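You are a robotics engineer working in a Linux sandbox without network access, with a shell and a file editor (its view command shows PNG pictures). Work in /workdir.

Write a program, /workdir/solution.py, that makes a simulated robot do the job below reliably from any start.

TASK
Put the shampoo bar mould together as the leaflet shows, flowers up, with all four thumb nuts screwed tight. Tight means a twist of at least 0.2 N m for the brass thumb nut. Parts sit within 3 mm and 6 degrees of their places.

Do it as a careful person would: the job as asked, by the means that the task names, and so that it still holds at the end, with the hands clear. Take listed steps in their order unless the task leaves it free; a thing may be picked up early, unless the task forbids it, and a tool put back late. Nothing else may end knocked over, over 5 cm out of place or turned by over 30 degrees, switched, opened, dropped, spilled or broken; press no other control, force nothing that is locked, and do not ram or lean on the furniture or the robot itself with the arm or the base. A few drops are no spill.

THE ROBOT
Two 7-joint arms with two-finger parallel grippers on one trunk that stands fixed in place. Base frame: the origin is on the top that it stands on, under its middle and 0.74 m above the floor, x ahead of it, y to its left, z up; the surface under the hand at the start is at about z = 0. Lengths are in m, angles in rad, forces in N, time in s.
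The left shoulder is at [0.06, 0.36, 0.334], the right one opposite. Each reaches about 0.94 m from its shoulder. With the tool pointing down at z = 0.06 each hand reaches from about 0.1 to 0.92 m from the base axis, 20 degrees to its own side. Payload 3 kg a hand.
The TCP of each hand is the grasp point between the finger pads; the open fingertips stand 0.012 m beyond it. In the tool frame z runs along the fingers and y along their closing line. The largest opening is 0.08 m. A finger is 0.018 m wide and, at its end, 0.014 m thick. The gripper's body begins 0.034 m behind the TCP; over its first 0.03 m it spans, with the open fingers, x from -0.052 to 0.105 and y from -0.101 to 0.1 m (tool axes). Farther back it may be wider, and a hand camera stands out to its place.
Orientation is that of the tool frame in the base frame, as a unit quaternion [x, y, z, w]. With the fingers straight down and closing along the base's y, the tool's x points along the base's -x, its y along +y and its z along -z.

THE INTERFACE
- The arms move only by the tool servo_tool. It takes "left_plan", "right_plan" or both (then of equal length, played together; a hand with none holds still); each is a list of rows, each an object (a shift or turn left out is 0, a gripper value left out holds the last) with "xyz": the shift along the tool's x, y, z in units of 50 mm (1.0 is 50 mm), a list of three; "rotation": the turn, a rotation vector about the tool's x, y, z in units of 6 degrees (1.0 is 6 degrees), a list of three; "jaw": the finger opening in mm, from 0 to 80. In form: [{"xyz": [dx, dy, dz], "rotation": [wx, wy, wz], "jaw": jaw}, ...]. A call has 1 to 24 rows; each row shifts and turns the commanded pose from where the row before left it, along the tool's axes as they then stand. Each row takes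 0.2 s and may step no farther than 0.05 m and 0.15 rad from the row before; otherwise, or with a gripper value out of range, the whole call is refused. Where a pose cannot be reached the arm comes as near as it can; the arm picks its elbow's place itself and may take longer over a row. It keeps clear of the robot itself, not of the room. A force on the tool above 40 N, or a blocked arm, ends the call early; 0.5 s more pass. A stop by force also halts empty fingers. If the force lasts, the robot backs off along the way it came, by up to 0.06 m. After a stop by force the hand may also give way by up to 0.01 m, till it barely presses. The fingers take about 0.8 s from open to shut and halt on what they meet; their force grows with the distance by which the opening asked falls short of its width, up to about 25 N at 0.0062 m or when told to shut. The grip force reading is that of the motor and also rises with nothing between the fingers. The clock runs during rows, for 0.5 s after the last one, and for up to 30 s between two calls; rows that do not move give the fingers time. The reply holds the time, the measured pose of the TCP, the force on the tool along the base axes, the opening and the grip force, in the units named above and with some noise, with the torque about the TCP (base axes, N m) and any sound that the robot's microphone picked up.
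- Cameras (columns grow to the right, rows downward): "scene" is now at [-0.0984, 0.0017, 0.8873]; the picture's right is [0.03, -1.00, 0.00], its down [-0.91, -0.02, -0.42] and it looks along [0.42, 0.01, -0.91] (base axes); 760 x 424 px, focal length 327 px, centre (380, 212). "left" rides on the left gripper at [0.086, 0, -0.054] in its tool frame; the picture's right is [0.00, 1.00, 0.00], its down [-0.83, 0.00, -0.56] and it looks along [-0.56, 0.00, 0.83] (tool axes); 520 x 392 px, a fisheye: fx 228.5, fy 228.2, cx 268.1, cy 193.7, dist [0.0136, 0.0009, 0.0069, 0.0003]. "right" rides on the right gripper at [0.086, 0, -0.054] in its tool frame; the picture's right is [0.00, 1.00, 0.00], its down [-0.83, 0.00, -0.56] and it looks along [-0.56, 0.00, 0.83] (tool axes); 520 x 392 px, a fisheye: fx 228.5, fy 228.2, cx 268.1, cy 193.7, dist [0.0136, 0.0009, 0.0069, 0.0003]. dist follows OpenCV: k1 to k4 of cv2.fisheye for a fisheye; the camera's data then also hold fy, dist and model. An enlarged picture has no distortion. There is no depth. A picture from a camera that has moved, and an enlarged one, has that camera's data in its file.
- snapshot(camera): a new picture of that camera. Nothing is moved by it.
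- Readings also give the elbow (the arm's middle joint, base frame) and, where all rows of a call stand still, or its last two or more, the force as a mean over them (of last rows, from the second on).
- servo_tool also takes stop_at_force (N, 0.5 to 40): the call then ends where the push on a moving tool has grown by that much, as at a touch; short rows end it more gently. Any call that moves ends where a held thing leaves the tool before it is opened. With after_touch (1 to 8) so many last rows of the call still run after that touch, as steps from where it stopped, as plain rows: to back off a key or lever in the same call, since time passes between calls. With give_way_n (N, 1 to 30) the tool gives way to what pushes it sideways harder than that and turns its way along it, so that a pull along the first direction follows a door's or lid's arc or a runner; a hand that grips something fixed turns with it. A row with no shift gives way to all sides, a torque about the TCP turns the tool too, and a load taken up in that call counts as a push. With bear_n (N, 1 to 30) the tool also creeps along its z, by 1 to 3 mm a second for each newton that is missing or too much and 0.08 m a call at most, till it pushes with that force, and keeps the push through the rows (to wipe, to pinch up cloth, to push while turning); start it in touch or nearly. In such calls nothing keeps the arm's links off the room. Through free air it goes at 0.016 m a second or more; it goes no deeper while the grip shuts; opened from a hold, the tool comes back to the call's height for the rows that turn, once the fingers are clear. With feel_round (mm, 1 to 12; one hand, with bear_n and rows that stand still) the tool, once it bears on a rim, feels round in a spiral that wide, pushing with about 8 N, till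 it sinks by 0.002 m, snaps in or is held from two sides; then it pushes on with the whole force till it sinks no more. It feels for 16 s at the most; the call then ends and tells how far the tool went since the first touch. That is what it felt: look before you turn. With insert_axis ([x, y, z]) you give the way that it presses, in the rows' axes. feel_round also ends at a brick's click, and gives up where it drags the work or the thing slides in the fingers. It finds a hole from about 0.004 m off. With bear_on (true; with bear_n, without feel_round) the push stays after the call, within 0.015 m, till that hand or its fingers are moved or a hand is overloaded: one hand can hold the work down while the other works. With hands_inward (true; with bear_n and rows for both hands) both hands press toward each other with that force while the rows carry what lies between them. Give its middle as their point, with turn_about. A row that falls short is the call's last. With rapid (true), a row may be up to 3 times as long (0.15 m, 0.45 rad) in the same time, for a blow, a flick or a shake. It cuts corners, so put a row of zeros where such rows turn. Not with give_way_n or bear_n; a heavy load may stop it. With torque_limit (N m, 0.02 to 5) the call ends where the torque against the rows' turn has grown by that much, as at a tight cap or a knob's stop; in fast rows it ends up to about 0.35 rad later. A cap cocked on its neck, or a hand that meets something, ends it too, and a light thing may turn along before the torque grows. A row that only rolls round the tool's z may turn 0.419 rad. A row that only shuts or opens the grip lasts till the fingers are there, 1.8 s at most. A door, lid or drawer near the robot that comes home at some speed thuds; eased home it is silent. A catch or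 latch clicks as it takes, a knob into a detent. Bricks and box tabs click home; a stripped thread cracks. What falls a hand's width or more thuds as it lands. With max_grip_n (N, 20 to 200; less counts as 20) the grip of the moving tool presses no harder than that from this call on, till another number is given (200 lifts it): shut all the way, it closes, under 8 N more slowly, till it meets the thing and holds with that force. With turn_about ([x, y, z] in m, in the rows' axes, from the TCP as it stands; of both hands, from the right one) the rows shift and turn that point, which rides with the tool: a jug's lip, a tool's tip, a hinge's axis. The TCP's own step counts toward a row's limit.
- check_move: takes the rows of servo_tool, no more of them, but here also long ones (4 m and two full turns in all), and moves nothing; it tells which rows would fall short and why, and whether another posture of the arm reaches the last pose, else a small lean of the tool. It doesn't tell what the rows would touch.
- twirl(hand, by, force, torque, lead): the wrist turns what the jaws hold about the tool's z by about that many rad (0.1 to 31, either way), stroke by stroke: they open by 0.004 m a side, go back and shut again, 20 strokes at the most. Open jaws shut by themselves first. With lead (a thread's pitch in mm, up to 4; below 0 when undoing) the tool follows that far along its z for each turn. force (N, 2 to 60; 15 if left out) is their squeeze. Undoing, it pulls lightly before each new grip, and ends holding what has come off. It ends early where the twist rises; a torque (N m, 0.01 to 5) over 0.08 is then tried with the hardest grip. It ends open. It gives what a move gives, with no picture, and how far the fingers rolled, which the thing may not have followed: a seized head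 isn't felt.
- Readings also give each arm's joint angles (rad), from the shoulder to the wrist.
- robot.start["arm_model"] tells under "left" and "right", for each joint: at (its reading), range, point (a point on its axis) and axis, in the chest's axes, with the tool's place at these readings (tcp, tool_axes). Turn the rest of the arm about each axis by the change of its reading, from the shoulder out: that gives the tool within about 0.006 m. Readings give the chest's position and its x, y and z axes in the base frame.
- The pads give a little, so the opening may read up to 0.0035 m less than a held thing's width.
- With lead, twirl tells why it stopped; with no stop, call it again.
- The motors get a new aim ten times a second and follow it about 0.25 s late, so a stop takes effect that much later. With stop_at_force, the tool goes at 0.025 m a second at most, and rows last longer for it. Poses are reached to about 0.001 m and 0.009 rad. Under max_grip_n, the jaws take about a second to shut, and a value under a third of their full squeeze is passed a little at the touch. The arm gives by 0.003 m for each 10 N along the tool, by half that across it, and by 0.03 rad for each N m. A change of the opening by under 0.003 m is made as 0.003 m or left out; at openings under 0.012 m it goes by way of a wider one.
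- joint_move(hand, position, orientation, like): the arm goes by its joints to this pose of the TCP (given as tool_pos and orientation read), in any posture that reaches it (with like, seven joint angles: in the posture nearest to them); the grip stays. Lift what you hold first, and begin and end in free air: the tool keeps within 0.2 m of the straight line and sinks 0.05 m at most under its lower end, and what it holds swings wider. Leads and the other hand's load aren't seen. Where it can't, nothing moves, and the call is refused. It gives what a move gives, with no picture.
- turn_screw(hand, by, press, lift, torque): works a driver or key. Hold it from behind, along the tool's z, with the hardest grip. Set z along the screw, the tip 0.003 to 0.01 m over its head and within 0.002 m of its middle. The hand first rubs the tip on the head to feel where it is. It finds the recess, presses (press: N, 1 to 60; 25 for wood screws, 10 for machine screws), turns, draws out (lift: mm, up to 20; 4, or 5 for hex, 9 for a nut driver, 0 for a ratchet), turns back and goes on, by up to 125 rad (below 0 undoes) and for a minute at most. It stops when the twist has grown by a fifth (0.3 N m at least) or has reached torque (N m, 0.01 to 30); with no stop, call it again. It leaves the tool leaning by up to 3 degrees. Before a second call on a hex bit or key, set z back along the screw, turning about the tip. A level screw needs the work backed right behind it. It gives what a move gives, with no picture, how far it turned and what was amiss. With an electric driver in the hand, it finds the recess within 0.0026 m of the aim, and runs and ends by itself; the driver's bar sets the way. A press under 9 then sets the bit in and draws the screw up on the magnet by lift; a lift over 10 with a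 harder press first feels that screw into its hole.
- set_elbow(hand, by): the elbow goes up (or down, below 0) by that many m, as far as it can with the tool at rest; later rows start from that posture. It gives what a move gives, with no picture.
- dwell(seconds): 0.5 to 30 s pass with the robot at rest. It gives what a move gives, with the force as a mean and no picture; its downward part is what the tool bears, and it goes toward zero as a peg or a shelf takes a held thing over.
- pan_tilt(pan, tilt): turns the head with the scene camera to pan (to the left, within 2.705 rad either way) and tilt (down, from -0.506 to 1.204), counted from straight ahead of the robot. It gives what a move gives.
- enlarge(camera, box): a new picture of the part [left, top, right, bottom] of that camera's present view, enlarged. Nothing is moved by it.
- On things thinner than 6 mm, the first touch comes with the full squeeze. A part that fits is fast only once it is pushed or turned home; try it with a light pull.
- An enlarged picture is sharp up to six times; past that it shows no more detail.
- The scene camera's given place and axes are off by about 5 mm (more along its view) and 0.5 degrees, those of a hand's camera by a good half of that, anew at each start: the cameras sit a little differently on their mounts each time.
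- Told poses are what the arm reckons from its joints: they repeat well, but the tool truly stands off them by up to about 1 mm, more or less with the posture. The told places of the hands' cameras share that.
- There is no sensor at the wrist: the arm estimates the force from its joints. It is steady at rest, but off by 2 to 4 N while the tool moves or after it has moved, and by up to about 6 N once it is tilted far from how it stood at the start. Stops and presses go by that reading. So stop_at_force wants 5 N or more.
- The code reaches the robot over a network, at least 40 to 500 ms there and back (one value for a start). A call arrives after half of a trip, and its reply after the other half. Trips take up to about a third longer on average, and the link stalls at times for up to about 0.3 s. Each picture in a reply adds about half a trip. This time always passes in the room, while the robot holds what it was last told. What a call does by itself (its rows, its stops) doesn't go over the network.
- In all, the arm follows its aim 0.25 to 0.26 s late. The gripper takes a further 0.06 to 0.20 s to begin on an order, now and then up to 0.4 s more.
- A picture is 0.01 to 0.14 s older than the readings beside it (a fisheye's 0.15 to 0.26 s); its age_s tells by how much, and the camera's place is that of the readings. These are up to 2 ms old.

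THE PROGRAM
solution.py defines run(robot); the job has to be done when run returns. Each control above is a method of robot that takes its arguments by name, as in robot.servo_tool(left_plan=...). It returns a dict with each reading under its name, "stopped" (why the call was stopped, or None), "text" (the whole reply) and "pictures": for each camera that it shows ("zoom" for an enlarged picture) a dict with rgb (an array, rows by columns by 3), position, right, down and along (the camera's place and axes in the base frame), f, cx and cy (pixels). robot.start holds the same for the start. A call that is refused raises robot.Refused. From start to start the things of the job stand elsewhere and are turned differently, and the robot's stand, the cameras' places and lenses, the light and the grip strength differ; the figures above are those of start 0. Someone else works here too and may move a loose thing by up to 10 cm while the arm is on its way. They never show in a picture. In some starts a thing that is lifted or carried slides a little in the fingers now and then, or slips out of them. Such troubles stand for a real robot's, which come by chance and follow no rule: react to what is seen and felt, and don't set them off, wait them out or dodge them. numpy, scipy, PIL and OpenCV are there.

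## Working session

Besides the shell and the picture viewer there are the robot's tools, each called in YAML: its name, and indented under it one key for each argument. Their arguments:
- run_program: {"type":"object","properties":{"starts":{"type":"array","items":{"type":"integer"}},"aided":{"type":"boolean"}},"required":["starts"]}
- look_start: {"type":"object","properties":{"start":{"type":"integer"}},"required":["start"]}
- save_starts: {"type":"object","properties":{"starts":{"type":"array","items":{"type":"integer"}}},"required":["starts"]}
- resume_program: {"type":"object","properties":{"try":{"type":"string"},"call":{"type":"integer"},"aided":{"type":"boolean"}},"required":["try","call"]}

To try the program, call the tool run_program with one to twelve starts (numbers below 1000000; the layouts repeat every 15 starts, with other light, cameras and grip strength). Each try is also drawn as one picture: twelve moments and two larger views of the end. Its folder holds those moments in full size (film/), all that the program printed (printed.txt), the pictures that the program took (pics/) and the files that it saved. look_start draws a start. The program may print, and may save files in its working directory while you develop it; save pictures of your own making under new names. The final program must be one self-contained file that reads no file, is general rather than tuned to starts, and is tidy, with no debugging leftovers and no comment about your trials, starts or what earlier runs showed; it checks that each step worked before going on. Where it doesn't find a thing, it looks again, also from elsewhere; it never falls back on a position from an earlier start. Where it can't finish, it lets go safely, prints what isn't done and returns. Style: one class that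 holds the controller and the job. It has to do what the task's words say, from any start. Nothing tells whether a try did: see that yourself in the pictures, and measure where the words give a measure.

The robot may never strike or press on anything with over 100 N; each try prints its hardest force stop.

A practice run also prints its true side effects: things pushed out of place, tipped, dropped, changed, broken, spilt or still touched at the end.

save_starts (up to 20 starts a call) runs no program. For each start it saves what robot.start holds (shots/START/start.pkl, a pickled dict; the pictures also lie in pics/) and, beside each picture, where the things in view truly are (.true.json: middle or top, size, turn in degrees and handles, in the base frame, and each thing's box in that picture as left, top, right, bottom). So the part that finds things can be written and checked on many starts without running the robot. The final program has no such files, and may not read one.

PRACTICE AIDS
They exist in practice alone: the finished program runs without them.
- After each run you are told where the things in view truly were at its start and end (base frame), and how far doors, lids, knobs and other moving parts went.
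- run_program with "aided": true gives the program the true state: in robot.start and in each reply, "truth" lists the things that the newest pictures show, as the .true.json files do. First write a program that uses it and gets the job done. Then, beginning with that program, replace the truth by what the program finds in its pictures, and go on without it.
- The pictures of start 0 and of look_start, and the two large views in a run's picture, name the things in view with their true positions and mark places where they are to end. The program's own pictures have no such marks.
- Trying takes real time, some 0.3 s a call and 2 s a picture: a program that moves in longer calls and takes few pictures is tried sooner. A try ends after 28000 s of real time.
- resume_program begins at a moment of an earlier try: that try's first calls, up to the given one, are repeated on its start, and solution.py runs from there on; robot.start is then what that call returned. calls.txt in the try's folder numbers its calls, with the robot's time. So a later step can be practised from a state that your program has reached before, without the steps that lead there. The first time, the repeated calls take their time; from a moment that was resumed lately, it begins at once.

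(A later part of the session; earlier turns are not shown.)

```bash
cd /workdir && sed -n 255,520p src/m_job.py
```

```text
                    for pose in likely_places(sight, "base", FLOORS[0], 4, joined([]))]
            found = max(fits, key=sureness, default=None)
        if not found or sureness(found) < 0.5:
            raise RuntimeError("the base isn't seen")
        self.base = found.pose

    def admit(self, part):
        """Count a part among the loose ones if one is missing and nothing else is in its place."""
        overlap = min(SHAPES[part.kind].size[1] / 2 - 4 * MM, 5 * MM)
        wanted = self.missing(part.kind) > 0 and gap(boxes_of(part), self.things()) > -overlap
        if wanted:
            self.loose.append(part)
        return wanted

    def look_alikes(self, kind, floor):
        """The known things that a search for a kind of part at this height could take for one."""
        alike = [boxes_of(part) for part in self.loose if PAINT[part.kind] == PAINT[kind]]
        alike += [placed(SHAPES[seat.kind].boxes, self.base @ seat.pose) for seat in SEATS[:self.fitted]
                  if PAINT[seat.kind] == PAINT[kind]]
        if floor == FLOORS[0] and PAINT[kind] != "brass":
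            alike.append(self.mould_boxes())
        if PAINT[kind] == "pale":
            alike += [self.room.leaflet] + [placed(parked_boxes(arm, 0), np.eye(4), 0.015)
                                            for arm in self.arms.values()]
        return joined(alike)

    def find_part(self, sight, kind, floor):
        """Look for one more part of a kind at about this height. Tells whether one was found."""
        form, supports = SHAPES[kind], joined([self.room.bench, self.things()])
        for place in likely_places(sight, kind, floor, 12, self.look_alikes(kind, floor)):
            starts = [pose for pose in resting_poses(form, place, supports)
                      if floor == FLOORS[0] or raised(pose)]
            found = starts and fit_resting(sight.views, form, starts, 5, [self.things()])
            if (found and sureness(found) > 0.58 and paint_share(sight, kind, found.pose) > 0.5
                    and self.admit(Record(kind=kind, pose=found.pose))):
                return True
        return False

    def find_parts(self, sight):
        """Search the bench for the missing parts, and then the tops of the things on it."""
        for floor, kind in itertools.product(FLOORS, KINDS):
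            for _ in range(self.missing(kind)):
                if not self.find_part(sight, kind, floor):
                    break

    def survey(self, sight):
        """Find the base and the loose parts anew; the hands look for what the head doesn't see."""
        self.find_base(sight)
        remembered = [part for part in self.loose if not raised(part.pose)]
        self.loose = [part for part in self.loose if raised(part.pose)]
        self.find_parts(sight)
        for part in remembered:
            self.admit(part)
        for lookout, hand in itertools.product(LOOKOUTS, HANDS[::-1]):
            if any(self.missing(kind) for kind in KINDS) and not self.carries(hand):
                self.find_parts(self.hand_sight(hand, lookout))

    def calibrate(self, hand):
        """Learn how the hand's camera sits on its mount from views of the base at several turns."""
        arm, views = self.arms[hand], []
        arm.mount = np.eye(4)
        offset = (self.base[:3, 3] - arm.points[1]) * [1, 1, 0]
        place = arm.points[1] * [1, 1, 0] + unit(offset) * max(np.linalg.norm(offset), 0.34)
        for turn in (-130, -40, 50):
            yaw = np.arctan2(offset[1], offset[0]) + arm.side * turn * DEG
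            self.travel(hand, frame(place + TRAVEL_HEIGHT * UP, yaw) @ DOWNWARD)
            views.append(self.look(hand, placed(SHAPES["base"].boxes, self.base, 0.025)))
        rough = fit(views, self.mould(), self.base, spread(10, 0.5, 0.2, 2))
        found = fit_mount(views, self.mould(), on_mat(rough.pose))
        if found.agreement < 0.7 or found.support < 0.5:
            raise RuntimeError("the base isn't seen as it should be")
        arm.mount, self.base = found.mount, found.pose

    def measure_base(self, hand, view, doubt):
        found = fit([view], self.mould(), on_mat(self.base), spread(doubt, 0.5, 0.1, doubt / 4),
                    [self.loose_boxes(), self.held_boxes(hand, view.tool)], rough=doubt > 1)
        if found.support < 0.5:
            raise RuntimeError("the base isn't where it was")
        self.base = found.pose

    def measure_loose(self, view, part, across, steady=False):
        """Correct the pose of a part that lies about. Tells whether it was seen there."""
        form, others = SHAPES[part.kind], self.things(part)
        starts = [part.pose] + resting_poses(form, part.pose, joined([self.room.bench, others]))
        found = fit_resting([view], form, distinct(form, starts), across, [others, self.holders], steady)
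        seen = sureness(found) > (0.3 if part.kind == "thumb nut" else 0.45)
        if seen:
            part.pose = found.pose
        return seen

    def measure_held(self, view):
        """Find how the part sits in the fingers: as gripped, unless it slid. Tells if it was seen."""
        held, width = self.held, SHAPES[self.held.kind].size[1]
        form = changed(SHAPES[held.kind], middle=apply(inverse(held.gripped), FINGERTIP / 2 * UP))
        along = 1 * MM if width < 6 * MM else 2.5 * MM
        firm, slid = (fit([view], [(form, np.eye(4))], view.tool @ held.gripped,
                          np.array([along, 0.4 * MM, give * MM, 0.4 * DEG, give * DEG, 0.4 * DEG]),
                          [self.mould_boxes()], view.tool[:3, :3])
                      for give in (0.5 if width < 15 * MM else 1.5, 4))
        found = slid if slid.support > firm.support + 0.08 else firm
        if found.support < 0.4:
            return False
        held.pose = inverse(view.tool) @ found.pose
        if found is slid:
            held.gripped = held.pose
        return True

    def measure_seated(self, hand, seat, doubt):
        """The pose of the part in a seat, which its guides hold in place but for its height."""
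        view = self.look(hand)
        self.measure_base(hand, view, doubt)
        others = joined(placed(form.boxes, self.base @ at) for form, at in self.mould()
                        if at is not seat.pose)
        start = self.base @ shifted(seat.pose, seat.proud / 2.5 * UP)
        found = fit([view], [(SHAPES[seat.kind], np.eye(4))], start, spread(0.4, 3, 1, 0.3), [others])
        if found.support < 0.4:
            raise RuntimeError(f"the {seat.kind} isn't seen in its place")
        return found.pose

    # ------------------------------------------------------------ planning

    def hand_room(self, tool, opening, obstacles):
        """The least distance between the hand and the obstacles; below 0 if it meets the bench."""
        boxes = joined([placed(fingers(opening), tool), placed(PALM, tool, 1.5 * MM)])
        return gap(boxes, obstacles, 0.008) if gap(boxes, self.room.bench, 0.002) > MM else -1.0

    def was_refused(self, hand, tool):
        return any(hand == tried and np.abs(tool - pose)[:3, :3].max() < 0.15
                   and np.abs(tool - pose)[:2, 3].max() < 0.012 + 0.06 * np.abs(tool[:2, 2]).max()
                   for tried, pose in self.refused)

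    def approach(self, hand, tool, way, kind, obstacles):
        """How the hand can come to a pose and leave it along a way, and at what cost, or None."""
        arm, width = self.arms[hand], SHAPES[kind].size[1]
        openings = [max(width + 2 * play * MM, 12 * MM) for play in (2.5, 4.5, 7)]
        near = joined([obstacles, arm.pedestal])
        if self.hand_room(tool, openings[0], near) < 0.7 * MM or self.was_refused(hand, tool):
            return None
        hover = shifted(tool, HOVER * way)
        postures = [posture(arm, tool)]
        above = None if postures[0] is None else self.overhead(hand, hover)
        if above is None:
            return None
        postures += [posture(arm, hover), posture(arm, above)]
        if postures[1] is None:
            return None
        room, opening = max((min(self.hand_room(tool, opening, near), (opening - width) / 2), opening)
                            for opening in openings)
        elbow_room = min(gap(joined([limbs(arm, angles), placed(PALM[-2:], pose)]), obstacles, 0.04)
                         for angles, pose in zip(postures, (tool, hover, above)))
        if min(elbow_room, self.hand_room(shifted(tool, 0.02 * way), opening, near),
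               self.hand_room(hover, opening + 8 * MM, near),
               self.hand_room(above, opening, near)) < 0.7 * MM:
            return None
        _, _, swivel, bend, twist, _, _ = postures[0]
        strain = abs(swivel) + abs(twist) + 2 * max(bend - 2.85, 1.1 - bend, 0)
        return Record(tool=tool, way=way, opening=opening, hover=hover,
                      cost=0.6 * (7 - room / MM) + 0.12 * (40 - elbow_room / MM) + strain)

    def pick_up(self, hand, part, grip, obstacles):
        pinch = apply(part.pose, grip.pose[:3, 3])
        gripping = part.pose @ grip.pose
        tool = nudged(gripping, np.r_[0, 0, 0, grip.roll, 0, 0], gripping[:3, :3], pinch)
        return self.approach(hand, tool, UP if raised(part.pose) else -tool[:3, 2], part.kind, obstacles)

    def set_down(self, hand, kind, goal, hold, obstacles, drop=0.0):
        """The approach that brings a part to the goal, given the tool's pose in the part."""
        for height in np.arange(0, drop + 0.1 * MM, 0.5 * MM):
            tool = shifted(goal @ hold, height * UP)
            if gap(placed(fingers(SHAPES[kind].size[1] + 5 * MM), tool), obstacles, 2 * MM) > MM:
                found = self.approach(hand, tool, UP, kind, obstacles)
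                return found and changed(found, height=height, cost=found.cost + height / MM / 3)
        return None

    def picks(self, part, ways, obstacles):
        """The hands and grips that can take the part, the plainest grip first."""
        if part is self.held:
            yield Record(hand=part.hand, part=part, grip=Record(pose=inverse(part.pose), cost=0), cost=0)
            return
        for grip, hand in itertools.product(ways, HANDS):
            pick = self.pick_up(hand, part, grip, obstacles[hand])
            if pick:
                yield Record(hand=hand, part=part, grip=grip, pick=pick,
                             cost=grip.cost + pick.cost + 1.5 * (hand != self.working))

    def plan(self, picks, goals, obstacles, drop=0.0):
        """The best of the picks for taking their part to one of the goal poses, or None."""
        best = None
        for start in picks:
            if best and start.grip.cost >= min(best.cost, best.grip.cost + 4):
                break
            for goal in goals:
                put = (not best or start.cost < best.cost) and self.set_down(
                    start.hand, start.part.kind, goal, start.grip.pose, obstacles[start.hand], drop)
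                if put and (not best or start.cost + put.cost < best.cost):
                    best = changed(start, put=put, goal=goal, cost=start.cost + put.cost)
        return best

    def plan_fitting(self, part, seat, obstacles):
        """A move straight to the seat; none for a tipped part or one that is better gripped anew."""
        if part is self.held and part.troubles > 1 and "divider" not in part.kind:
            return None
        if part is not self.held and tilt_of(part.pose) > 8 * DEG:
            return None
        nut = seat.kind == "thumb nut"
        goals = [self.base @ seat.pose @ frame(yaw=turn * DEG)
                 for turn in range(0, 360, 90 if nut else 180)]
        ways = [grip for grip in grips(part.kind)
                if abs(grip.offset) < 45 * MM and not (nut and (grip.pitch or grip.roll))]
        return self.plan(self.picks(part, ways, obstacles), goals, obstacles, seat.drop)

    def free_spots(self, kind, obstacles):
        """Poses on the mat where a part has room, the roomiest first."""
        mat, form = self.room.mat, SHAPES[kind]
        spots = []
        for x, y, turn in itertools.product(np.arange(-0.13, 0.14, 0.04), np.arange(-0.36, 0.37, 0.04),
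                                            (0,) if kind == "thumb nut" else (0, 45, 90, 135)):
            pose = frame([x, y, MAT * MM], turn * DEG)
            if np.all(np.abs(corners(placed(form.boxes, pose))[..., :2]) < mat.half - 5 * MM):
                room = gap(placed(form.boxes, mat.pose @ pose), obstacles, 0.06)
                if room > 0.02:
                    spots.append((0.05 * abs(y) - room, mat.pose @ pose))
        return [pose for _, pose in sorted(spots, key=lambda spot: spot[0])]

    def plan_staging(self, part, seat, obstacles):
        """A move that sets the part down on a free spot, from where it can be fitted.

        A nut that lies tipped may be set down tipped, as it settles by itself.
        """
        picks = sorted(itertools.islice(self.picks(part, grips(part.kind), obstacles), 48),
                       key=lambda pick: pick.cost)
        picks = picks[:8] + picks[8::4]
        nut, leans = part.kind == "thumb nut", [np.eye(4)]
        lying = part.lay if part is self.held else part.pose
        if nut and tilt_of(lying) > 8 * DEG:
            leans.append(grounded(SHAPES[part.kind], inverse(on_mat(lying)) @ lying))
        stands = [frame(yaw=turn * DEG) @ lean for lean in leans for turn in range(0, 360, 45 if nut else 180)]
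        for spot in self.free_spots(part.kind, obstacles["left"])[:40] if picks else ():
            plan = self.plan(picks, [spot @ stand for stand in stands], obstacles)
            if plan and (seat is None
                         or self.plan_fitting(Record(kind=part.kind, pose=spot), seat, obstacles)):
                return plan
        return None

    def choose(self, seat):
        """The next move toward filling a seat, and whether it ends in that seat.

        Parts that lie on the mould or on other parts go first, from the top.
        """
        parts = sorted((part for part in self.loose if part.kind == seat.kind),
                       key=lambda part: -part.pose[2, 3])
        parts = [self.held] if self.held else parts[:1] if parts and raised(parts[0].pose) else parts
        scenes = [(part, {hand: self.obstacles(hand, part) for hand in HANDS}) for part in parts]
        plans = list(filter(None, (self.plan_fitting(part, seat, around) for part, around in scenes)))
        if plans:
            return min(plans, key=lambda plan: plan.cost), True
        plan = next(filter(None, (self.plan_staging(part, seat, around) for part, around in scenes)), None)
        if not plan:
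            self.refused = []
            raise RuntimeError(f"no {seat.kind} is found that can be taken")
        return plan, False

    def plan_turning(self, seat):
        """The hand that can sweep farthest round a nut, its first pose and how many steps it has."""
        centre, sweeps = self.nut_centre(seat), []
        for hand, arm in self.arms.items():
```

```bash
cd /workdir && cat src/a_geometry.py src/b_shapes.py
```

```text
"""Put the shampoo bar mould together as its leaflet shows.

Parts are found by their colour and outline, measured by fitting their known shapes to the
edges in the pictures, carried to their seats on the base and checked there.
"""
import functools
import itertools
from types import SimpleNamespace as Record

import cv2
import numpy as np
from scipy.optimize import linprog
from scipy.spatial.transform import Rotation

MM = 0.001
DEG = np.pi / 180
UP = np.array([0.0, 0.0, 1.0])


# ---------------------------------------------------------------- poses and boxes

def changed(record, **fields):
    return Record(**{**vars(record), **fields})


def frame(xyz=(0, 0, 0), yaw=0.0, pitch=0.0, roll=0.0):
    """A pose as a 4 x 4 matrix."""
    pose = np.eye(4)
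    pose[:3, :3] = Rotation.from_euler("ZYX", [yaw, pitch, roll]).as_matrix()
    pose[:3, 3] = xyz
    return pose


def inverse(pose):
    return np.linalg.inv(pose)


def apply(pose, points):
    return np.asarray(points, float) @ pose[:3, :3].T + pose[:3, 3]


def shifted(pose, by):
    moved = pose.copy()
    moved[:3, 3] += by
    return moved


def nudged(pose, twist, axes, about):
    """The pose shifted by twist[:3] and turned by twist[3:] about a point, in the given axes."""
    turn = Rotation.from_rotvec(axes @ twist[3:]).as_matrix()
    moved = np.eye(4)
    moved[:3, :3] = turn @ pose[:3, :3]
    moved[:3, 3] = about + turn @ (pose[:3, 3] - about) + axes @ twist[:3]
    return moved


def turn_between(first, second):
    """The rotation vector from one pose to another, in the axes that both are given in."""
    return Rotation.from_matrix(second[:3, :3] @ first[:3, :3].T).as_rotvec()


def apart(first, second, lever):
    """How far two poses differ at a point that lies the lever's length from their origin."""
    return np.linalg.norm(np.r_[(first - second)[:3, 3], lever * turn_between(first, second)])


def unit(vectors):
    return vectors / (np.linalg.norm(vectors, axis=-1, keepdims=True) + 1e-12)


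def wrap(angle, period=2 * np.pi):
    return (angle + period / 2) % period - period / 2


def heading(pose):
    return np.arctan2(pose[1, 0], pose[0, 0])


def blocks(limits):
    """Boxes from rows of (x0, x1, y0, y1, z0, z1) in mm. A box is centre, half size and axes."""
    limits = np.sort(np.array(limits, float).reshape(-1, 3, 2), axis=2) * MM
    axes = np.tile(np.eye(3).ravel(), (len(limits), 1))
    return np.hstack([limits.mean(2), (limits[..., 1] - limits[..., 0]) / 2, axes])


def placed(boxes, pose, grow=0.0):
    axes = pose[:3, :3] @ boxes[:, 6:].reshape(-1, 3, 3)
    return np.hstack([apply(pose, boxes[:, :3]), boxes[:, 3:6] + grow, axes.reshape(-1, 9)])


def joined(groups):
    return np.vstack([np.zeros((0, 15))] + list(groups))


def corners(boxes):
    signs = np.array(list(itertools.product((-1, 1), repeat=3)))
    offsets = np.einsum("bij,bkj->bki", boxes[:, 6:].reshape(-1, 3, 3), signs * boxes[:, None, 3:6])
    return boxes[:, None, :3] + offsets


def gap(first, second, far=0.03):
    """The least distance between two sets of boxes, below 0 where they overlap, at most far."""
    extent = [np.einsum("bij,bj->bi", np.abs(b[:, 6:].reshape(-1, 3, 3)), b[:, 3:6])
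              for b in (first, second)]
    apart = np.abs(first[:, None, :3] - second[None, :, :3]) - extent[0][:, None] - extent[1][None]
    rows, columns = np.nonzero(apart.max(2) < far)
    if not len(rows):
        return far
    first, second = first[rows], second[columns]
    a, b = (boxes[:, 6:].reshape(-1, 3, 3).transpose(0, 2, 1) for boxes in (first, second))
    across = np.cross(a[:, :, None], b[:, None]).reshape(-1, 9, 3)
    across = np.where(np.linalg.norm(across, axis=2, keepdims=True) > 1e-4, unit(across), a[:, :1])
    axes = np.concatenate([a, b, across], axis=1)
    distance = np.abs(np.einsum("pki,pi->pk", axes, first[:, :3] - second[:, :3]))
    for sides, boxes in ((a, first), (b, second)):
        distance -= np.einsum("pkj,pj->pk", np.abs(axes @ sides.transpose(0, 2, 1)), boxes[:, 3:6])
    return min(far, distance.max(1).min())


def first_hits(starts, rays, boxes):
    """How many of its lengths each ray goes before it meets a box; infinite if it meets none."""
    first = np.full(np.broadcast(starts, rays).shape[0], np.inf)
    for box in boxes:
        axes = box[6:].reshape(3, 3)
        start, step = (starts - box[:3]) @ axes, rays @ axes + 1e-12
        near, far = (-box[3:6] - start) / step, (box[3:6] - start) / step
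        enter, leave = np.minimum(near, far).max(1), np.maximum(near, far).min(1)
        first = np.where((enter < leave) & (leave > 0), np.minimum(first, enter), first)
    return first


def hidden(points, eye, boxes):
    """Which points a box hides from the eye."""
    return first_hits(eye, points - eye, boxes) < 1


# ---------------------------------------------------------------- the kit, in mm
# A part's frame lies in the middle of its underside, x along its length and z up.
# An edge sample is a row of point, direction, the normals of its two faces, the ways across
# these faces, and the radius of a round side whose outline it stands for.

SPACING = 2.0
MAT = 8.2
BOARD = 19.5
ROD_TOP = 90.0
RODS = [(x, y) for x in (-100.1, 100.1) for y in (-76.2, 76.2)]
PINS = [(x, y) for x in (-54.0, 54.0) for y in (-27.0, 27.0)]


def samples(points, along, normals, ways, radius=0.0):
    columns = [np.asarray(points) * MM, along, *normals, *(np.asarray(way) * MM for way in ways)]
    rows = np.hstack([np.broadcast_to(column, (len(points), 3)) for column in columns])
    return np.hstack([rows, np.full((len(rows), 1), radius * MM)])


def line(start, end, normals, ways, radius=0.0):
    start, end = np.array(start, float), np.array(end, float)
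    length = np.linalg.norm(end - start)
    count = int(length / SPACING) if length > 2.5 else 0
    points = start + np.outer((np.arange(count) + 0.5) / max(count, 1), end - start)
    return samples(points, unit(end - start), normals, ways, radius)


def rim(centre, radius, side, width, depth, face=1):
    """The rim of a disc (side 1) or a hole (side -1) on the top (face 1) or underside (face -1)."""
    angles = np.linspace(0, 2 * np.pi, max(16, int(2 * np.pi * radius / SPACING)), endpoint=False)
    out = np.stack([np.cos(angles), np.sin(angles), 0 * angles], 1)
    return samples(np.array(centre) + radius * out, np.cross(UP, out), (face * UP, side * out),
                   (-side * width * out, -face * depth * UP))


def post(x, y, radius, low, high):
    none = (np.zeros(3), np.zeros(3))
    return np.vstack([line((x, y, low), (x, y, high), none, none, side * radius)
                      for side in (-1, 1)])


def prism(outline, thickness):
    """The edges of a board whose face has this outline of (x, z), running anticlockwise."""
    outline = np.insert(np.array(outline, float), 1, 0.0, axis=1)
    ahead, behind = np.roll(outline, -1, 0) - outline, np.roll(outline, 1, 0) - outline
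    outward = unit(np.cross([0, 1, 0], ahead))
    half = np.array([0, thickness / 2, 0])
    edges = []
    for index, corner in enumerate(outline):
        for side in (-1, 1):
            edges.append(line(corner + side * half, corner + ahead[index] + side * half,
                              (side * unit(half), outward[index]),
                              (-min(12, np.ptp(outline[:, 2])) * outward[index], -2 * side * half)))
        telling = thickness < 6 and abs(corner[0]) == outline[:, 0].max()
        edges += [line(corner - half, corner + half, (outward[index], outward[index - 1]),
                       (ahead[index], behind[index]))] * (4 if telling else 1)
    return np.vstack(edges)


def shape(size, edges, limits):
    size = np.array(size) * MM
    return Record(size=size, middle=size * UP / 2, edges=np.vstack(edges), boxes=blocks(limits))


def panel(length, thickness, height, upper=(), lower=(), ears=(0, 0), bevel=1.5):
    """A wall or divider with notches (middle, width, depth) and ears (length, height)."""
    def notched(notches, level, way):
        points = []
        for middle, width, depth in sorted(notches, reverse=way < 0):
            first, last = middle - way * width / 2, middle + way * width / 2
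            points += [(first - way * bevel, level), (first, level + way * bevel),
                       (first, level + way * depth), (last, level + way * depth),
                       (last, level + way * bevel), (last + way * bevel, level)]
        return points

    end, body, shoulder = length / 2, length / 2 - ears[0], height - ears[1]
    side = [(body, 0), (body, shoulder), (end, shoulder)] if ears[0] else [(end, 0)]
    outline = (notched(lower, 0, 1) + side + [(end, height)] + notched(upper, height, -1)
               + [(-end, height)] + [(-x, z) for x, z in side[::-1]])
    cuts = sorted({-end, -body, body, end} | {middle + way * width / 2 for way in (-1, 1)
                                              for middle, width, _ in (*upper, *lower)})
    limits = []
    for first, last in zip(cuts, cuts[1:]):
        cut = [sum(depth for middle, width, depth in notches
                   if abs(first + last - 2 * middle) < width) for notches in (lower, upper)]
        low = shoulder if abs(first + last) > 2 * body else cut[0]
        limits.append((first, last, -thickness / 2, thickness / 2, low, height - cut[1]))
    return shape((length, thickness, height), [prism(outline, thickness)], limits)


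def slab(length, width, height):
    outline = [(-length / 2, 0), (length / 2, 0), (length / 2, height), (-length / 2, height)]
    return prism(outline, width), (-length / 2, length / 2, -width / 2, width / 2, 0, height)


def drilled(length, width, height, hole_at, radius):
    edges, limits = slab(length, width, height)
    holes = [rim((x, 0, z), radius, -1, 6, 50, face) for x in (-hole_at, hole_at)
             for z, face in ((0, -1), (height, 1))]
    return shape((length, width, height), [edges] + holes, [limits])


def mould_base():
    edges, limits = slab(236, 190, BOARD)
    rods = [post(x, y, 3, BOARD + 6, ROD_TOP - 3) for x, y in RODS]
    posts = [(x - 2, x + 2, y - 2, y + 2, BOARD, top)
             for places, top in ((RODS, ROD_TOP), (PINS, BOARD + 10)) for x, y in places]
    return shape((236, 190, BOARD), [edges] + rods, [limits] + posts)


def thumb_nut():
    rims = [rim((0, 0, 14), 11.25, 1, 8, 50), rim((0, 0, 14), 3.3, -1, 8, 50)]
    return shape((26, 26, 14), rims, [(-10.5, 10.5, -4, 4, 0, 14), (-4, 4, -10.5, 10.5, 0, 14),
                                      (-8, 8, -8, 8, 0, 14)])


SHAPES = {
    "base": mould_base(),
    "flower plate": drilled(156, 48, 9.6, 54, 3.5),
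    "short wall": panel(152, 12, 51, upper=[(-58.2, 13.2, 23.3), (0, 5, 16), (58.2, 13.2, 23.3)]),
    "long wall": panel(220, 12, 46.3, upper=[(-27, 5, 15.6), (27, 5, 15.6)],
                       lower=[(-85.15, 13.2, 23.3), (85.15, 13.2, 23.3)]),
    "long divider": panel(182, 4, 45.8, upper=[(-27, 5, 18.5), (27, 5, 18.5)], ears=(12.7, 15.1)),
    "short divider": panel(128, 4, 35, lower=[(0, 5, 17.5)], ears=(12.8, 14.4)),
    "clamp bar": drilled(176, 20, 12, 76.2, 3.75),
    "thumb nut": thumb_nut(),
    "leaflet": panel(423.5, 1, 300),
    "mat": panel(320, 800, MAT),
}


def boxes_of(part):
    return placed(SHAPES[part.kind].boxes, part.pose)


def holder_boxes(divider):
    """The low holders that a divider stands in at first."""
    half = SHAPES[divider.kind].size[0] / 2 / MM - 22
    return placed(blocks([(-half, half, -10, 10, 0, 10)]), divider.pose)


def on_mat(pose):
    """The pose laid level on the mat."""
    return frame([*pose[:2, 3], MAT * MM], heading(pose))


def grounded(form, pose):
    """The pose raised or lowered until the shape's lowest corner is at height 0."""
    return shifted(pose, -corners(placed(form.boxes, pose))[..., 2].min() * UP)


def make_seat(kind, x, y, level, yaw, entry, drop, proud=2.0):
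    """A part's place on the base, with three heights over it: where the part first meets its
    guides, from where it may be left to slide down them, and where it may come to rest."""
    return Record(kind=kind, pose=frame(np.array([x, y, BOARD + level]) * MM, yaw * DEG),
                  entry=entry * MM, drop=drop * MM, proud=proud * MM)


SEATS = [
    *(make_seat("flower plate", 0, y, 0, 0, 10, 6.5, 3) for y in (-27, 27)),
    *(make_seat("short wall", x, 0, -5, 90, 15, 1.5) for x in (-85.15, 85.15)),
    *(make_seat("long wall", 0, y, 0, 0, 46, 6) for y in (-58.2, 58.2)),
    make_seat("long divider", 0, 0, 0, 0, 46, 4),
    *(make_seat("short divider", x, 0, 10.7, 90, 35.5, 5.5) for x in (-27, 27)),
    *(make_seat("clamp bar", x, 0, 46.8, 90, 24, 10) for x in (-100.1, 100.1)),
    *(make_seat("thumb nut", x, y, 59.0, 0, 11.5, 5.8, 7) for x, y in RODS),
]
```

```bash
cd /workdir && cat src/c_edges.py src/d_search.py
```

```text
# ---------------------------------------------------------------- measuring with edges

COLOUR_AXES = np.array([[0.45, 0.9, 0.55], [0.75, -0.9, 0.55], [0.35, 0.0, -1.1]], np.float32)
STEP = 0.5


def make_lens(picture):
    return Record(pose=camera_pose(picture), dist=picture.get("dist"),
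                  size=np.array(picture["rgb"].shape[1::-1]),
                  focal=np.array([picture["f"], picture.get("fy", picture["f"])]),
                  centre=np.array([picture["cx"], picture["cy"]]) - 0.5)


def make_view(picture):
    """A picture with its camera, prepared for finding edges."""
    smooth = cv2.GaussianBlur(np.asarray(picture["rgb"], np.float32), (0, 0), 0.8)
    mixed = smooth @ COLOUR_AXES
    lit = cv2.blur(smooth.max(2), (9, 9)) > 8
    grain = np.median(np.linalg.norm(np.diff(mixed, axis=1), axis=2)[lit[:, 1:]])
    usable = cv2.erode(lit.astype(np.uint8), np.ones((9, 9)), borderValue=0) > 0
    return changed(make_lens(picture), rgb=smooth, mixed=mixed, grain=max(grain, 0.5),
                   usable=usable, screens=joined([]))


def project(view, points):
    """Pixel coordinates of points in the base frame; far outside for those behind the camera."""
    local = (points - view.pose[:3, 3]) @ view.pose[:3, :3]
    if view.dist is None:
        scale = 1 / np.maximum(local[..., 2], 1e-4)
    else:
        radius = np.hypot(local[..., 0], local[..., 1]) + 1e-9
        angle = np.arctan2(radius, local[..., 2])
        scale = angle * np.polyval([*view.dist[::-1], 1], angle ** 2) / radius
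    return local[..., :2] * scale[..., None] * view.focal + view.centre


def in_sight(view, pixels):
    column, row = np.moveaxis(np.clip(pixels, 0, view.size - 1).round().astype(int), -1, 0)
    return view.usable[row, column]


def read(image, pixels):
    """The image's values at an array of pixel coordinates with at least one row."""
    pixels = pixels.astype(np.float32)
    return cv2.remap(image, pixels[..., 0], pixels[..., 1], cv2.INTER_LINEAR,
                     borderMode=cv2.BORDER_REPLICATE)


def visible_edges(view, members, screens):
    """Where the view should show clean edges of the members, a list of (shape, pose)."""
    eye = view.pose[:3, 3]
    found = []
    for index, (form, pose) in enumerate(members):
        vectors = form.edges[:, :18].reshape(-1, 6, 3) @ pose[:3, :3].T
        radius = form.edges[:, 18:]
        points = vectors[:, 0] + pose[:3, 3]
        points += radius * unit(np.cross(vectors[:, 1], eye - points))
        facing = np.einsum("nfi,ni->nf", vectors[:, 2:4], eye - points) > 0
        pixels = project(view, points)
        keep = (facing.any(1) | (radius[:, 0] != 0)) & in_sight(view, pixels)
        points, vectors, facing, pixels = points[keep], vectors[keep], facing[keep], pixels[keep]
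        slope = np.stack([project(view, points + 1e-5 * axis) - pixels for axis in np.eye(3)], 2)
        along = np.einsum("nui,ni->nu", slope, vectors[:, 1]) / 1e-5
        normal = unit(along[:, ::-1] * [1, -1])
        pull = np.einsum("nu,nui->ni", normal, slope) / 1e-5
        widths = np.abs(np.einsum("nfi,ni->nf", vectors[:, 4:6], pull))
        blurred = (facing & (widths > 0.5) & (widths < 2.5)).any(1)
        others = [placed(other.boxes, at, 0.8 * MM)
                  for number, (other, at) in enumerate(members) if number != index]
        cover = joined([placed(form.boxes, pose, -0.25 * MM), screens, view.screens] + others)
        keep = ~blurred & ~hidden(points, eye, cover)
        weight = np.minimum(1, np.linalg.norm(along, axis=1) * SPACING * MM / 3)
        found.append(np.column_stack([points, pixels, normal, pull, weight,
                                      np.full(len(points), index), ~facing.all(1)])[keep])
    found = np.vstack(found)
    return Record(points=found[:, :3], pixels=found[:, 3:5], normal=found[:, 5:7],
                  pull=found[:, 7:10], weight=found[:, 10], member=found[:, 11],
                  outline=found[:, 12] > 0)


def contrast(view, edges, reach):
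    """How much of an edge the picture shows at each step across each sample, in units of grain."""
    offsets = np.arange(-reach - STEP, reach + 1.5 * STEP, STEP)
    if not len(edges.pixels):
        return np.zeros((0, len(offsets) - 2))
    track = edges.pixels[:, None] + offsets[:, None] * edges.normal[:, None]
    along = 1.5 * edges.normal[:, None, ::-1] * [1, -1]
    before, middle, after = (read(view.mixed, track + side * along) for side in (-1, 0, 1))
    mean = (before + middle + after) / 3
    across = np.linalg.norm(mean[:, 2:] - mean[:, :-2], axis=2) / (2 * STEP)
    lengthwise = np.linalg.norm(after - before, axis=2)[:, 1:-1] / 3
    return np.maximum(across - 0.7 * lengthwise, 0) / view.grain * in_sight(view, track[:, 1:-1])


def certainty(strength):
    return strength ** 2 / (strength ** 2 + 3.0 ** 2)


def nearest_edges(view, edges, reach):
    """For each sample, the offset of the likeliest edge in pixels and how sure that edge is."""
    profile = contrast(view, edges, reach)
    offsets = np.arange(-reach, reach + STEP / 2, STEP)[1:-1]
    before, middle, after = profile[:, :-2], profile[:, 1:-1], profile[:, 2:]
    peaks = np.where((middle > before) & (middle >= after), middle, 0)
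    best = (np.sqrt(peaks) * np.exp(-(offsets / reach) ** 2)).argmax(1)
    before, middle, after, peak = (values[np.arange(len(best)), best]
                                   for values in (before, middle, after, peaks))
    fine = np.clip((after - before) / (2 * (2 * middle - before - after) + 1e-9), -0.5, 0.5)
    return offsets[best] + STEP * fine, certainty(peak)


def leverage(edges, axes, about):
    """Pixels that each sample moves across its edge for each component of a twist."""
    return np.hstack([edges.pull @ axes, np.cross(edges.points - about, edges.pull) @ axes])


def best_twist(profile, rates, weight, doubt):
    """The twist within the doubt that lays the samples on the most edges, by random search."""
    generator = np.random.default_rng(0)
    rows, middle = np.arange(len(profile)), profile.shape[1] // 2
    padded = np.pad(certainty(profile), ((0, 0), (1, 1))).astype(np.float32)
    scans = np.vstack([np.diag(doubt) * share for share in np.linspace(-2, 2, 60)])
    seeds, width = np.zeros((1, 6)), 1.0
    for blur in (5.0, 3.0, 2.0, 1.0):
        table = cv2.GaussianBlur(padded, (0, 1), blur)
        tries = seeds[generator.integers(len(seeds), size=1000)]
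        tries = np.vstack([seeds, seeds[0] + scans, tries + generator.normal(size=tries.shape) * doubt * width])
        columns = np.clip((tries @ rates.T / STEP).round().astype(int) + middle + 1,
                          0, padded.shape[1] - 1)
        score = table[rows, columns] @ weight * (1 - 0.006 * ((tries / doubt) ** 2).sum(1))
        seeds, width = tries[np.argsort(-score)[:12]], width * 0.35
    return seeds[0]


def spread(across, up, tilt, turn):
    """How far a pose may be off, from mm and degrees."""
    return np.array([across * MM, across * MM, up * MM, tilt * DEG, tilt * DEG, turn * DEG])


def fit(views, members, pose, doubt, screens=(), axes=np.eye(3), rough=True):
    """Fit the pose of a rigid group of members, each a (shape, pose in the group), to the views.

    The doubt says how far the pose may be off, along and about the axes.
    """
    doubt, screens = np.array(doubt, float), joined(screens)
    middle = apply(members[0][1], members[0][0].middle)
    drift = np.zeros(6)

    def edges_in(view):
        return visible_edges(view, [(form, pose @ at) for form, at in members], screens)

    for scale in (1.0, 0.4) if rough else ():
        seen = [edges_in(view) for view in views]
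        rates = np.vstack([leverage(edges, axes, apply(pose, middle)) for edges in seen])
        if len(rates) < 8:
            break
        reach = int(np.clip(2 * scale * np.linalg.norm(rates * doubt, axis=1).max(), 4, 70))
        profile = np.vstack([contrast(view, edges, reach) for view, edges in zip(views, seen)])
        weight = np.concatenate([edges.weight for edges in seen])
        thin = slice(None, None, len(rates) // 500 + 1)
        twist = best_twist(profile[thin], rates[thin], weight[thin], doubt * scale)
        pose, drift = nudged(pose, twist, axes, apply(pose, middle)), drift + twist
    for reach in (4, 3, 2.5, 2.5):
        seen = [edges_in(view) for view in views]
        rates = np.vstack([leverage(edges, axes, apply(pose, middle)) for edges in seen])
        offset, sure = np.hstack([nearest_edges(view, edges, reach)
                                  for view, edges in zip(views, seen)])
        weight = np.concatenate([edges.weight for edges in seen])
        twist = robust_step(rates, offset, weight * sure, reach / 4, drift, doubt)
        pose, drift = nudged(pose, twist, axes, apply(pose, middle)), drift + twist
    agree = sure * (np.abs(offset - rates @ twist) < 1.2)
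    share = weight[:, None] * rates ** 2
    return Record(pose=pose, amount=weight.sum(), support=agree @ weight / (weight.sum() + 1e-9),
                  by_axis=agree @ share / (share.sum(0) + 1e-9))


def robust_step(rates, offset, weight, tolerance, drift, doubt):
    """The step that best explains the offsets, with outliers damped and the doubt as a prior."""
    step = np.zeros(len(doubt))
    for _ in range(5):
        trust = weight / (1 + ((offset - rates @ step) / tolerance) ** 2)
        knowledge = rates.T @ (rates * trust[:, None]) + np.diag(doubt ** -2.0)
        step = np.linalg.solve(knowledge, rates.T @ (trust * offset) - drift / doubt ** 2)
    return step


def fit_mount(views, members, pose):
    """The correction of a hand camera's told pose that makes its views of one thing agree."""
    doubt = np.array([4 * MM] * 3 + [0.5 * DEG] * 3
                      + [20 * MM, 20 * MM, 0.05 * MM, 0.05 * DEG, 0.05 * DEG, 5 * DEG])
    fits = [fit([view], members, pose, spread(5, 3, 0.3, 1.5)) for view in views]
    seen = [visible_edges(view, [(form, found.pose @ at) for form, at in members], joined([]))
            for view, found in zip(views, fits)]
    matches = [nearest_edges(view, edges, 2.5) for view, edges in zip(views, seen)]
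    weight = np.concatenate([edges.weight * sure for edges, (_, sure) in zip(seen, matches)])
    mount, drift = np.eye(4), np.zeros(12)
    for tolerance in (20, 3, 1, 0.7):
        rates, misses = [], []
        for view, found, edges, (offset, _) in zip(views, fits, seen, matches):
            camera = changed(view, pose=view.pose @ mount)
            now = Record(pull=edges.pull, points=apply(pose @ inverse(found.pose), edges.points))
            misses.append(offset + ((edges.pixels - project(camera, now.points)) * edges.normal).sum(1))
            rates.append(np.hstack([-leverage(now, camera.pose[:3, :3], camera.pose[:3, 3]),
                                    leverage(now, np.eye(3), pose[:3, 3])]))
        rates, misses = np.vstack(rates), np.concatenate(misses)
        step = robust_step(rates, misses, weight, tolerance, drift, doubt)
        mount = mount @ nudged(np.eye(4), step[:6], np.eye(3), np.zeros(3))
        pose, drift = nudged(pose, step[6:], np.eye(3), pose[:3, 3]), drift + step
    agree = np.abs(misses - rates @ step) < 1.2
    return Record(mount=mount, pose=pose, agreement=agree @ weight / (weight.sum() + 1e-9),
                  support=min(found.support for found in fits))




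# ---------------------------------------------------------------- finding things by colour
# A colour is log(red / green), log(blue / green) and log(green), each less that of the mat.

CELL = 2 * MM
BENCH = np.stack(np.meshgrid(np.arange(-0.02, 0.64, CELL), np.arange(-0.56, 0.66, CELL),
                             indexing="ij"), -1)
COLOURS = {
    "mat": ((0.0, 0.0, -0.05), (0.025, 0.04, 0.4)),
    "table": ((0.18, -0.14, 0.3), (0.03, 0.05, 0.4)),
    "light wood": ((0.37, -0.35, 0.0), (0.05, 0.08, 0.4)),
    "dark wood": ((0.39, -0.18, -0.75), (0.07, 0.09, 0.35)),
    "pink": ((0.58, 0.19, 0.0), (0.12, 0.08, 0.4)),
    "pale": ((0.105, 0.025, 0.35), (0.04, 0.045, 0.4)),
    "cloth": ((-0.5, 0.05, -0.3), (0.12, 0.06, 0.5)),
    "brass": ((0.39, -1.25, -0.3), (0.1, 0.3, 0.5)),
}
PAINT = {"base": "light wood", "flower plate": "pink", "short wall": "dark wood",
         "long wall": "light wood", "thumb nut": "brass", "clamp bar": "pale",
         "long divider": "pale", "short divider": "pale"}
KINDS = list(PAINT)[1:]
FLOORS = np.array([MAT, 33, 74]) * MM
CEILINGS = np.array([MAT + 1, 39, 90]) * MM
ASIDES = np.array([(0, 0, 0), (5, 0, 0), (-5, 0, 0), (0, 5, 0), (0, -5, 0)]) * MM


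def colours_at(views, points):
    """The colour that one camera's views show at a grid of points; NaN where none shows it."""
    total, count = np.zeros(points.shape, np.float32), np.zeros(points.shape[:2] + (1,), np.float32)
    for view in views:
        pixels = project(view, points)
        shown = np.all((pixels > 0) & (pixels < view.size - 1), axis=-1) & in_sight(view, pixels)
        total += read(view.rgb, pixels) * shown[..., None]
        count += shown[..., None]
    red, green, blue = np.moveaxis(np.log(total / np.where(count > 0, count, np.nan) + 4), -1, 0)
    return np.stack([red - green, blue - green, green], -1)


def level(height):
    return np.dstack([BENCH, np.full(BENCH.shape[:2], height)])


def mat_colour(views):
    """The mat's colour in these views: that of the greenest of the large surfaces."""
    colours = colours_at(views, level(MAT * MM)[::3, ::3]).reshape(-1, 3)
    colours = colours[np.isfinite(colours[:, 0])]
    seeds = colours[::len(colours) // 400 + 1]
    alike = np.all(np.abs(seeds[:, None, :2] - colours[:, :2]) < (0.025, 0.05), axis=2)
    counts = alike.sum(1)
    large = counts > 0.15 * counts.max()
    greenest = large & (seeds[:, 0] < seeds[large, 0].min() + 0.04)
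    return np.median(colours[alike[np.argmax(counts * greenest)]], axis=0)


def materials(colours):
    """For each name in COLOURS, how likely each of the colours is to show it."""
    likely = {name: np.exp(-0.5 * (((np.nan_to_num(colours, nan=9) - mean) / width) ** 2).sum(-1))
              for name, (mean, width) in COLOURS.items()}
    total = sum(likely.values()) + 0.002
    return {name: (value / total).astype(np.float32) for name, value in likely.items()}


def make_sight(views):
    """One camera's views of the bench, with maps of the materials at any height."""
    mat = mat_colour(views)

    def at(points):
        return materials(colours_at(views, points) - mat)

    return Record(views=views, at=at, chart=functools.cache(lambda height: at(level(height))))


def find_patch(sight, material, height):
    """A box of this height round all that shows a material, its x pointing ahead, or None."""
    area = cv2.morphologyEx((sight.chart(MAT * MM)[material] > 0.5).astype(np.uint8), cv2.MORPH_OPEN,
                            np.ones((9, 9)))
    count, labels, stats, _ = cv2.connectedComponentsWithStats(area)
    if count < 2:
        return None
    sizes = stats[:, cv2.CC_STAT_AREA] * (np.arange(count) > 0)
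    points = BENCH[(sizes > 0.1 * sizes.max())[labels]]
    yaw = wrap(cv2.minAreaRect((points / MM).astype(np.float32))[2], 90) * DEG
    local = points @ frame(yaw=yaw)[:2, :2]
    low, high = local.min(0), local.max(0)
    pose, half = frame(yaw=yaw) @ frame([*(low + high) / 2, 0]), (high - low) / 2
    limits = np.r_[np.outer(half, [-1, 1]).ravel() / MM, 0, height]
    return Record(pose=pose, boxes=placed(blocks(limits), pose))


def matches(chart, size, count):
    """The level poses where a rectangle of this size covers the chart best and stands out of it."""
    half, border = np.array(size[:2]) / 2, 6 * MM
    reach = int((np.linalg.norm(half) + 2 * border) / CELL)
    offsets = np.stack(np.mgrid[-reach:reach + 1, -reach:reach + 1], -1) * CELL
    padded = np.pad(chart, reach)
    yaws = np.arange(0, np.pi, 3 * DEG if half[0] > 20 * MM else np.pi)
    best, best_yaw = np.full(chart.shape, -1.0), np.zeros(chart.shape)
    for yaw in yaws:
        outside = (np.abs(offsets @ frame(yaw=yaw)[:2, :2]) - half).max(-1)
        inside = np.clip(0.5 - outside / CELL, 0, 1)
        ring = (outside > CELL) & (outside < CELL + border)
        kernel = (inside / inside.sum() - 0.7 * ring / ring.sum()).astype(np.float32)
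        score = cv2.matchTemplate(padded, kernel, cv2.TM_CCORR)
        best, best_yaw = np.maximum(score, best), np.where(score > best, yaw, best_yaw)
    poses = []
    while len(poses) < count and best.max() > 0.2:
        cell = np.unravel_index(best.argmax(), best.shape)
        poses.append(frame([*BENCH[cell], 0], best_yaw[cell]))
        local = np.abs((BENCH - BENCH[cell]) @ poses[-1][:2, :2])
        best[np.all(local < np.maximum(half, 9 * MM), axis=-1)] = -1
    return poses


def settled(form, pose, supports):
    """The pose in which a thing comes to rest when it is lowered onto the supports at this place."""
    flat, half = frame(apply(pose, form.middle) * [1, 1, 0], heading(pose)), form.size[:2] / 2
    lines = [np.linspace(-side, side, 15 + int(side / 2 / MM)) * 0.99 for side in half]
    grid = np.stack(np.meshgrid(*lines, 0), -1).reshape(-1, 3)
    floor = np.maximum(1 - first_hits(apply(flat, grid) + UP, -UP, supports), 0)
    lift = floor - first_hits(grid, UP, form.boxes)
    solid = np.isfinite(lift)
    plane = np.column_stack([grid[solid, :2], np.ones(solid.sum())])
    *slope, height = linprog(UP, -plane, -lift[solid], bounds=[(-0.65, 0.65)] * 2 + [(0, None)]).x
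    tilt = frame(pitch=-np.arcsin(slope[0]), roll=np.arcsin(slope[1]))
    return shifted(flat @ tilt, (height * UP - flat[:3, :3] @ apply(tilt, form.middle) * [1, 1, 0]))


def distinct(form, poses):
    """The poses, without those in which a thing lies as high and as tipped as in an earlier one."""
    heights = np.array([corners(placed(form.boxes, pose))[..., 2].ravel() for pose in poses])
    return [pose for index, pose in enumerate(poses)
            if np.all(np.abs(heights[:index] - heights[index]).max(1) > 2 * MM)]


def resting_poses(form, pose, supports):
    """How a thing may rest about this place: on the bench, or wholly or partly on other things."""
    reach = np.linalg.norm(form.size) / 2 + 5 * MM
    column = placed(blocks([(-1, 1, -1, 1, 0, ROD_TOP)]), frame(pose[:3, 3] * [1, 1, 0]))
    supports = supports[[gap(column, box[None], reach) < reach for box in supports]]
    tops, poses = corners(supports)[..., 2].max(1), []
    for ceiling, aside in itertools.product(CEILINGS, ASIDES):
        poses.append(settled(form, shifted(pose, aside), supports[tops < ceiling]))
    return [pose for pose in distinct(form, poses) if gap(placed(form.boxes, pose), supports) > -6 * MM]


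def tilt_of(pose):
    return np.arccos(min(pose[2, 2], 1))


def raised(pose):
    return pose[2, 3] > (MAT + 3) * MM


def sureness(found):
    """How well a picture bears out a fit, as a whole and in the least sure of its level ways."""
    return (found.support + found.by_axis[[0, 1, 5]].min()) / 2 * min(found.amount / 25, 1)


def fit_resting(views, form, starts, across, screens, steady=False):
    """The best fit of a thing from some poses that it may rest in.

    A steady fit favours that the thing is still in the first of these poses.
    """
    def near(start, rough=True):
        tilt = tilt_of(start) / DEG
        doubt = spread(across, 1 if tilt > 1 or raised(start) else 0.4, tilt * form.size[0] + 0.4,
                       across / 2)
        axes = frame(yaw=heading(start))[:3, :3]
        return fit(views, [(form, np.eye(4))], start, doubt, screens, axes, rough)

    fits = ([near(starts[0], rough=False)] if steady else []) + [near(start) for start in starts]
    best = max(fits, key=lambda found: sureness(found) + 0.1 * (steady and found is fits[0]))
    if best.support > 0.45 and best.by_axis[0] < 0.55 and not (steady and best is fits[0]):
        slid = [near(best.pose @ frame([steps * across * MM, 0, 0])) for steps in (-2, -1, 1, 2)]
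        best = max([best] + slid, key=lambda found: sureness(found) + 0.05 * (found is best))
    return best


def paint_share(sight, kind, pose):
    """The share of a thing's top that shows its colour at this pose."""
    shares = np.stack(np.mgrid[-0.4:0.4:9j, -0.3:0.3:3j, 1:1:1j], -1)[:, :, 0]
    return sight.at(apply(pose, shares * SHAPES[kind].size))[PAINT[kind]].mean()


def likely_places(sight, kind, floor, count, alike):
    """Level poses where a thing's colour is seen and isn't that of the boxes that look alike."""
    size, eye = SHAPES[kind].size, sight.views[0].pose[:3, 3]
    height = round(floor + size[2] * (0.7 if "divider" in kind else 0.95), 3)
    foot = sight.chart(floor)
    chart = np.minimum(sight.chart(height)[PAINT[kind]], 1 - foot["mat"] - foot["table"])
    shown = chart > 0.1
    chart[shown] *= ~hidden(eye + (level(height)[shown] - eye) * eye[2] / (eye[2] - height), eye, alike)
    return matches(chart, size, count)


def find_room(sight):
    """The mat, the surfaces that things lie on and what else the hands have to keep clear of."""
    patch, cloth = find_patch(sight, "mat", MAT), find_patch(sight, "cloth", 50)
    pad, sheet = SHAPES["mat"], SHAPES["leaflet"]
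    mat = patch and fit(sight.views, [(pad, np.eye(4))], patch.pose, spread(6, 0.1, 0.05, 0.5))
    if not mat or mat.support < 0.25:
        raise RuntimeError("the mat isn't seen")
    mat = Record(pose=frame(mat.pose[:3, 3] * [1, 1, 0], heading(mat.pose)), half=pad.size[:2] / 2)
    behind = mat.pose @ frame([mat.half[0] + 6 * MM, 0, 0], 90 * DEG, 0, 30 * DEG)
    leaflet = placed(sheet.boxes, fit(sight.views, [(sheet, np.eye(4))], behind,
                                      spread(8, 0.1, 0.2, 1)).pose, MM)
    back, end = mat.half / MM
    fences = blocks([(back + 210, 800, -800, 800, 0, 1000), (-800, 800, end + 175, end + 400, 0, 130),
                     (-800, 800, -end - 245, -end - 400, 0, 1000)])
    table = blocks([(-500, 1000, -1000, 1000, -50, 0)])
    return Record(mat=mat, bench=joined([placed(pad.boxes, mat.pose), table]), leaflet=leaflet,
                  fixtures=joined([leaflet, placed(fences, mat.pose)] + ([cloth.boxes] if cloth else [])))
```

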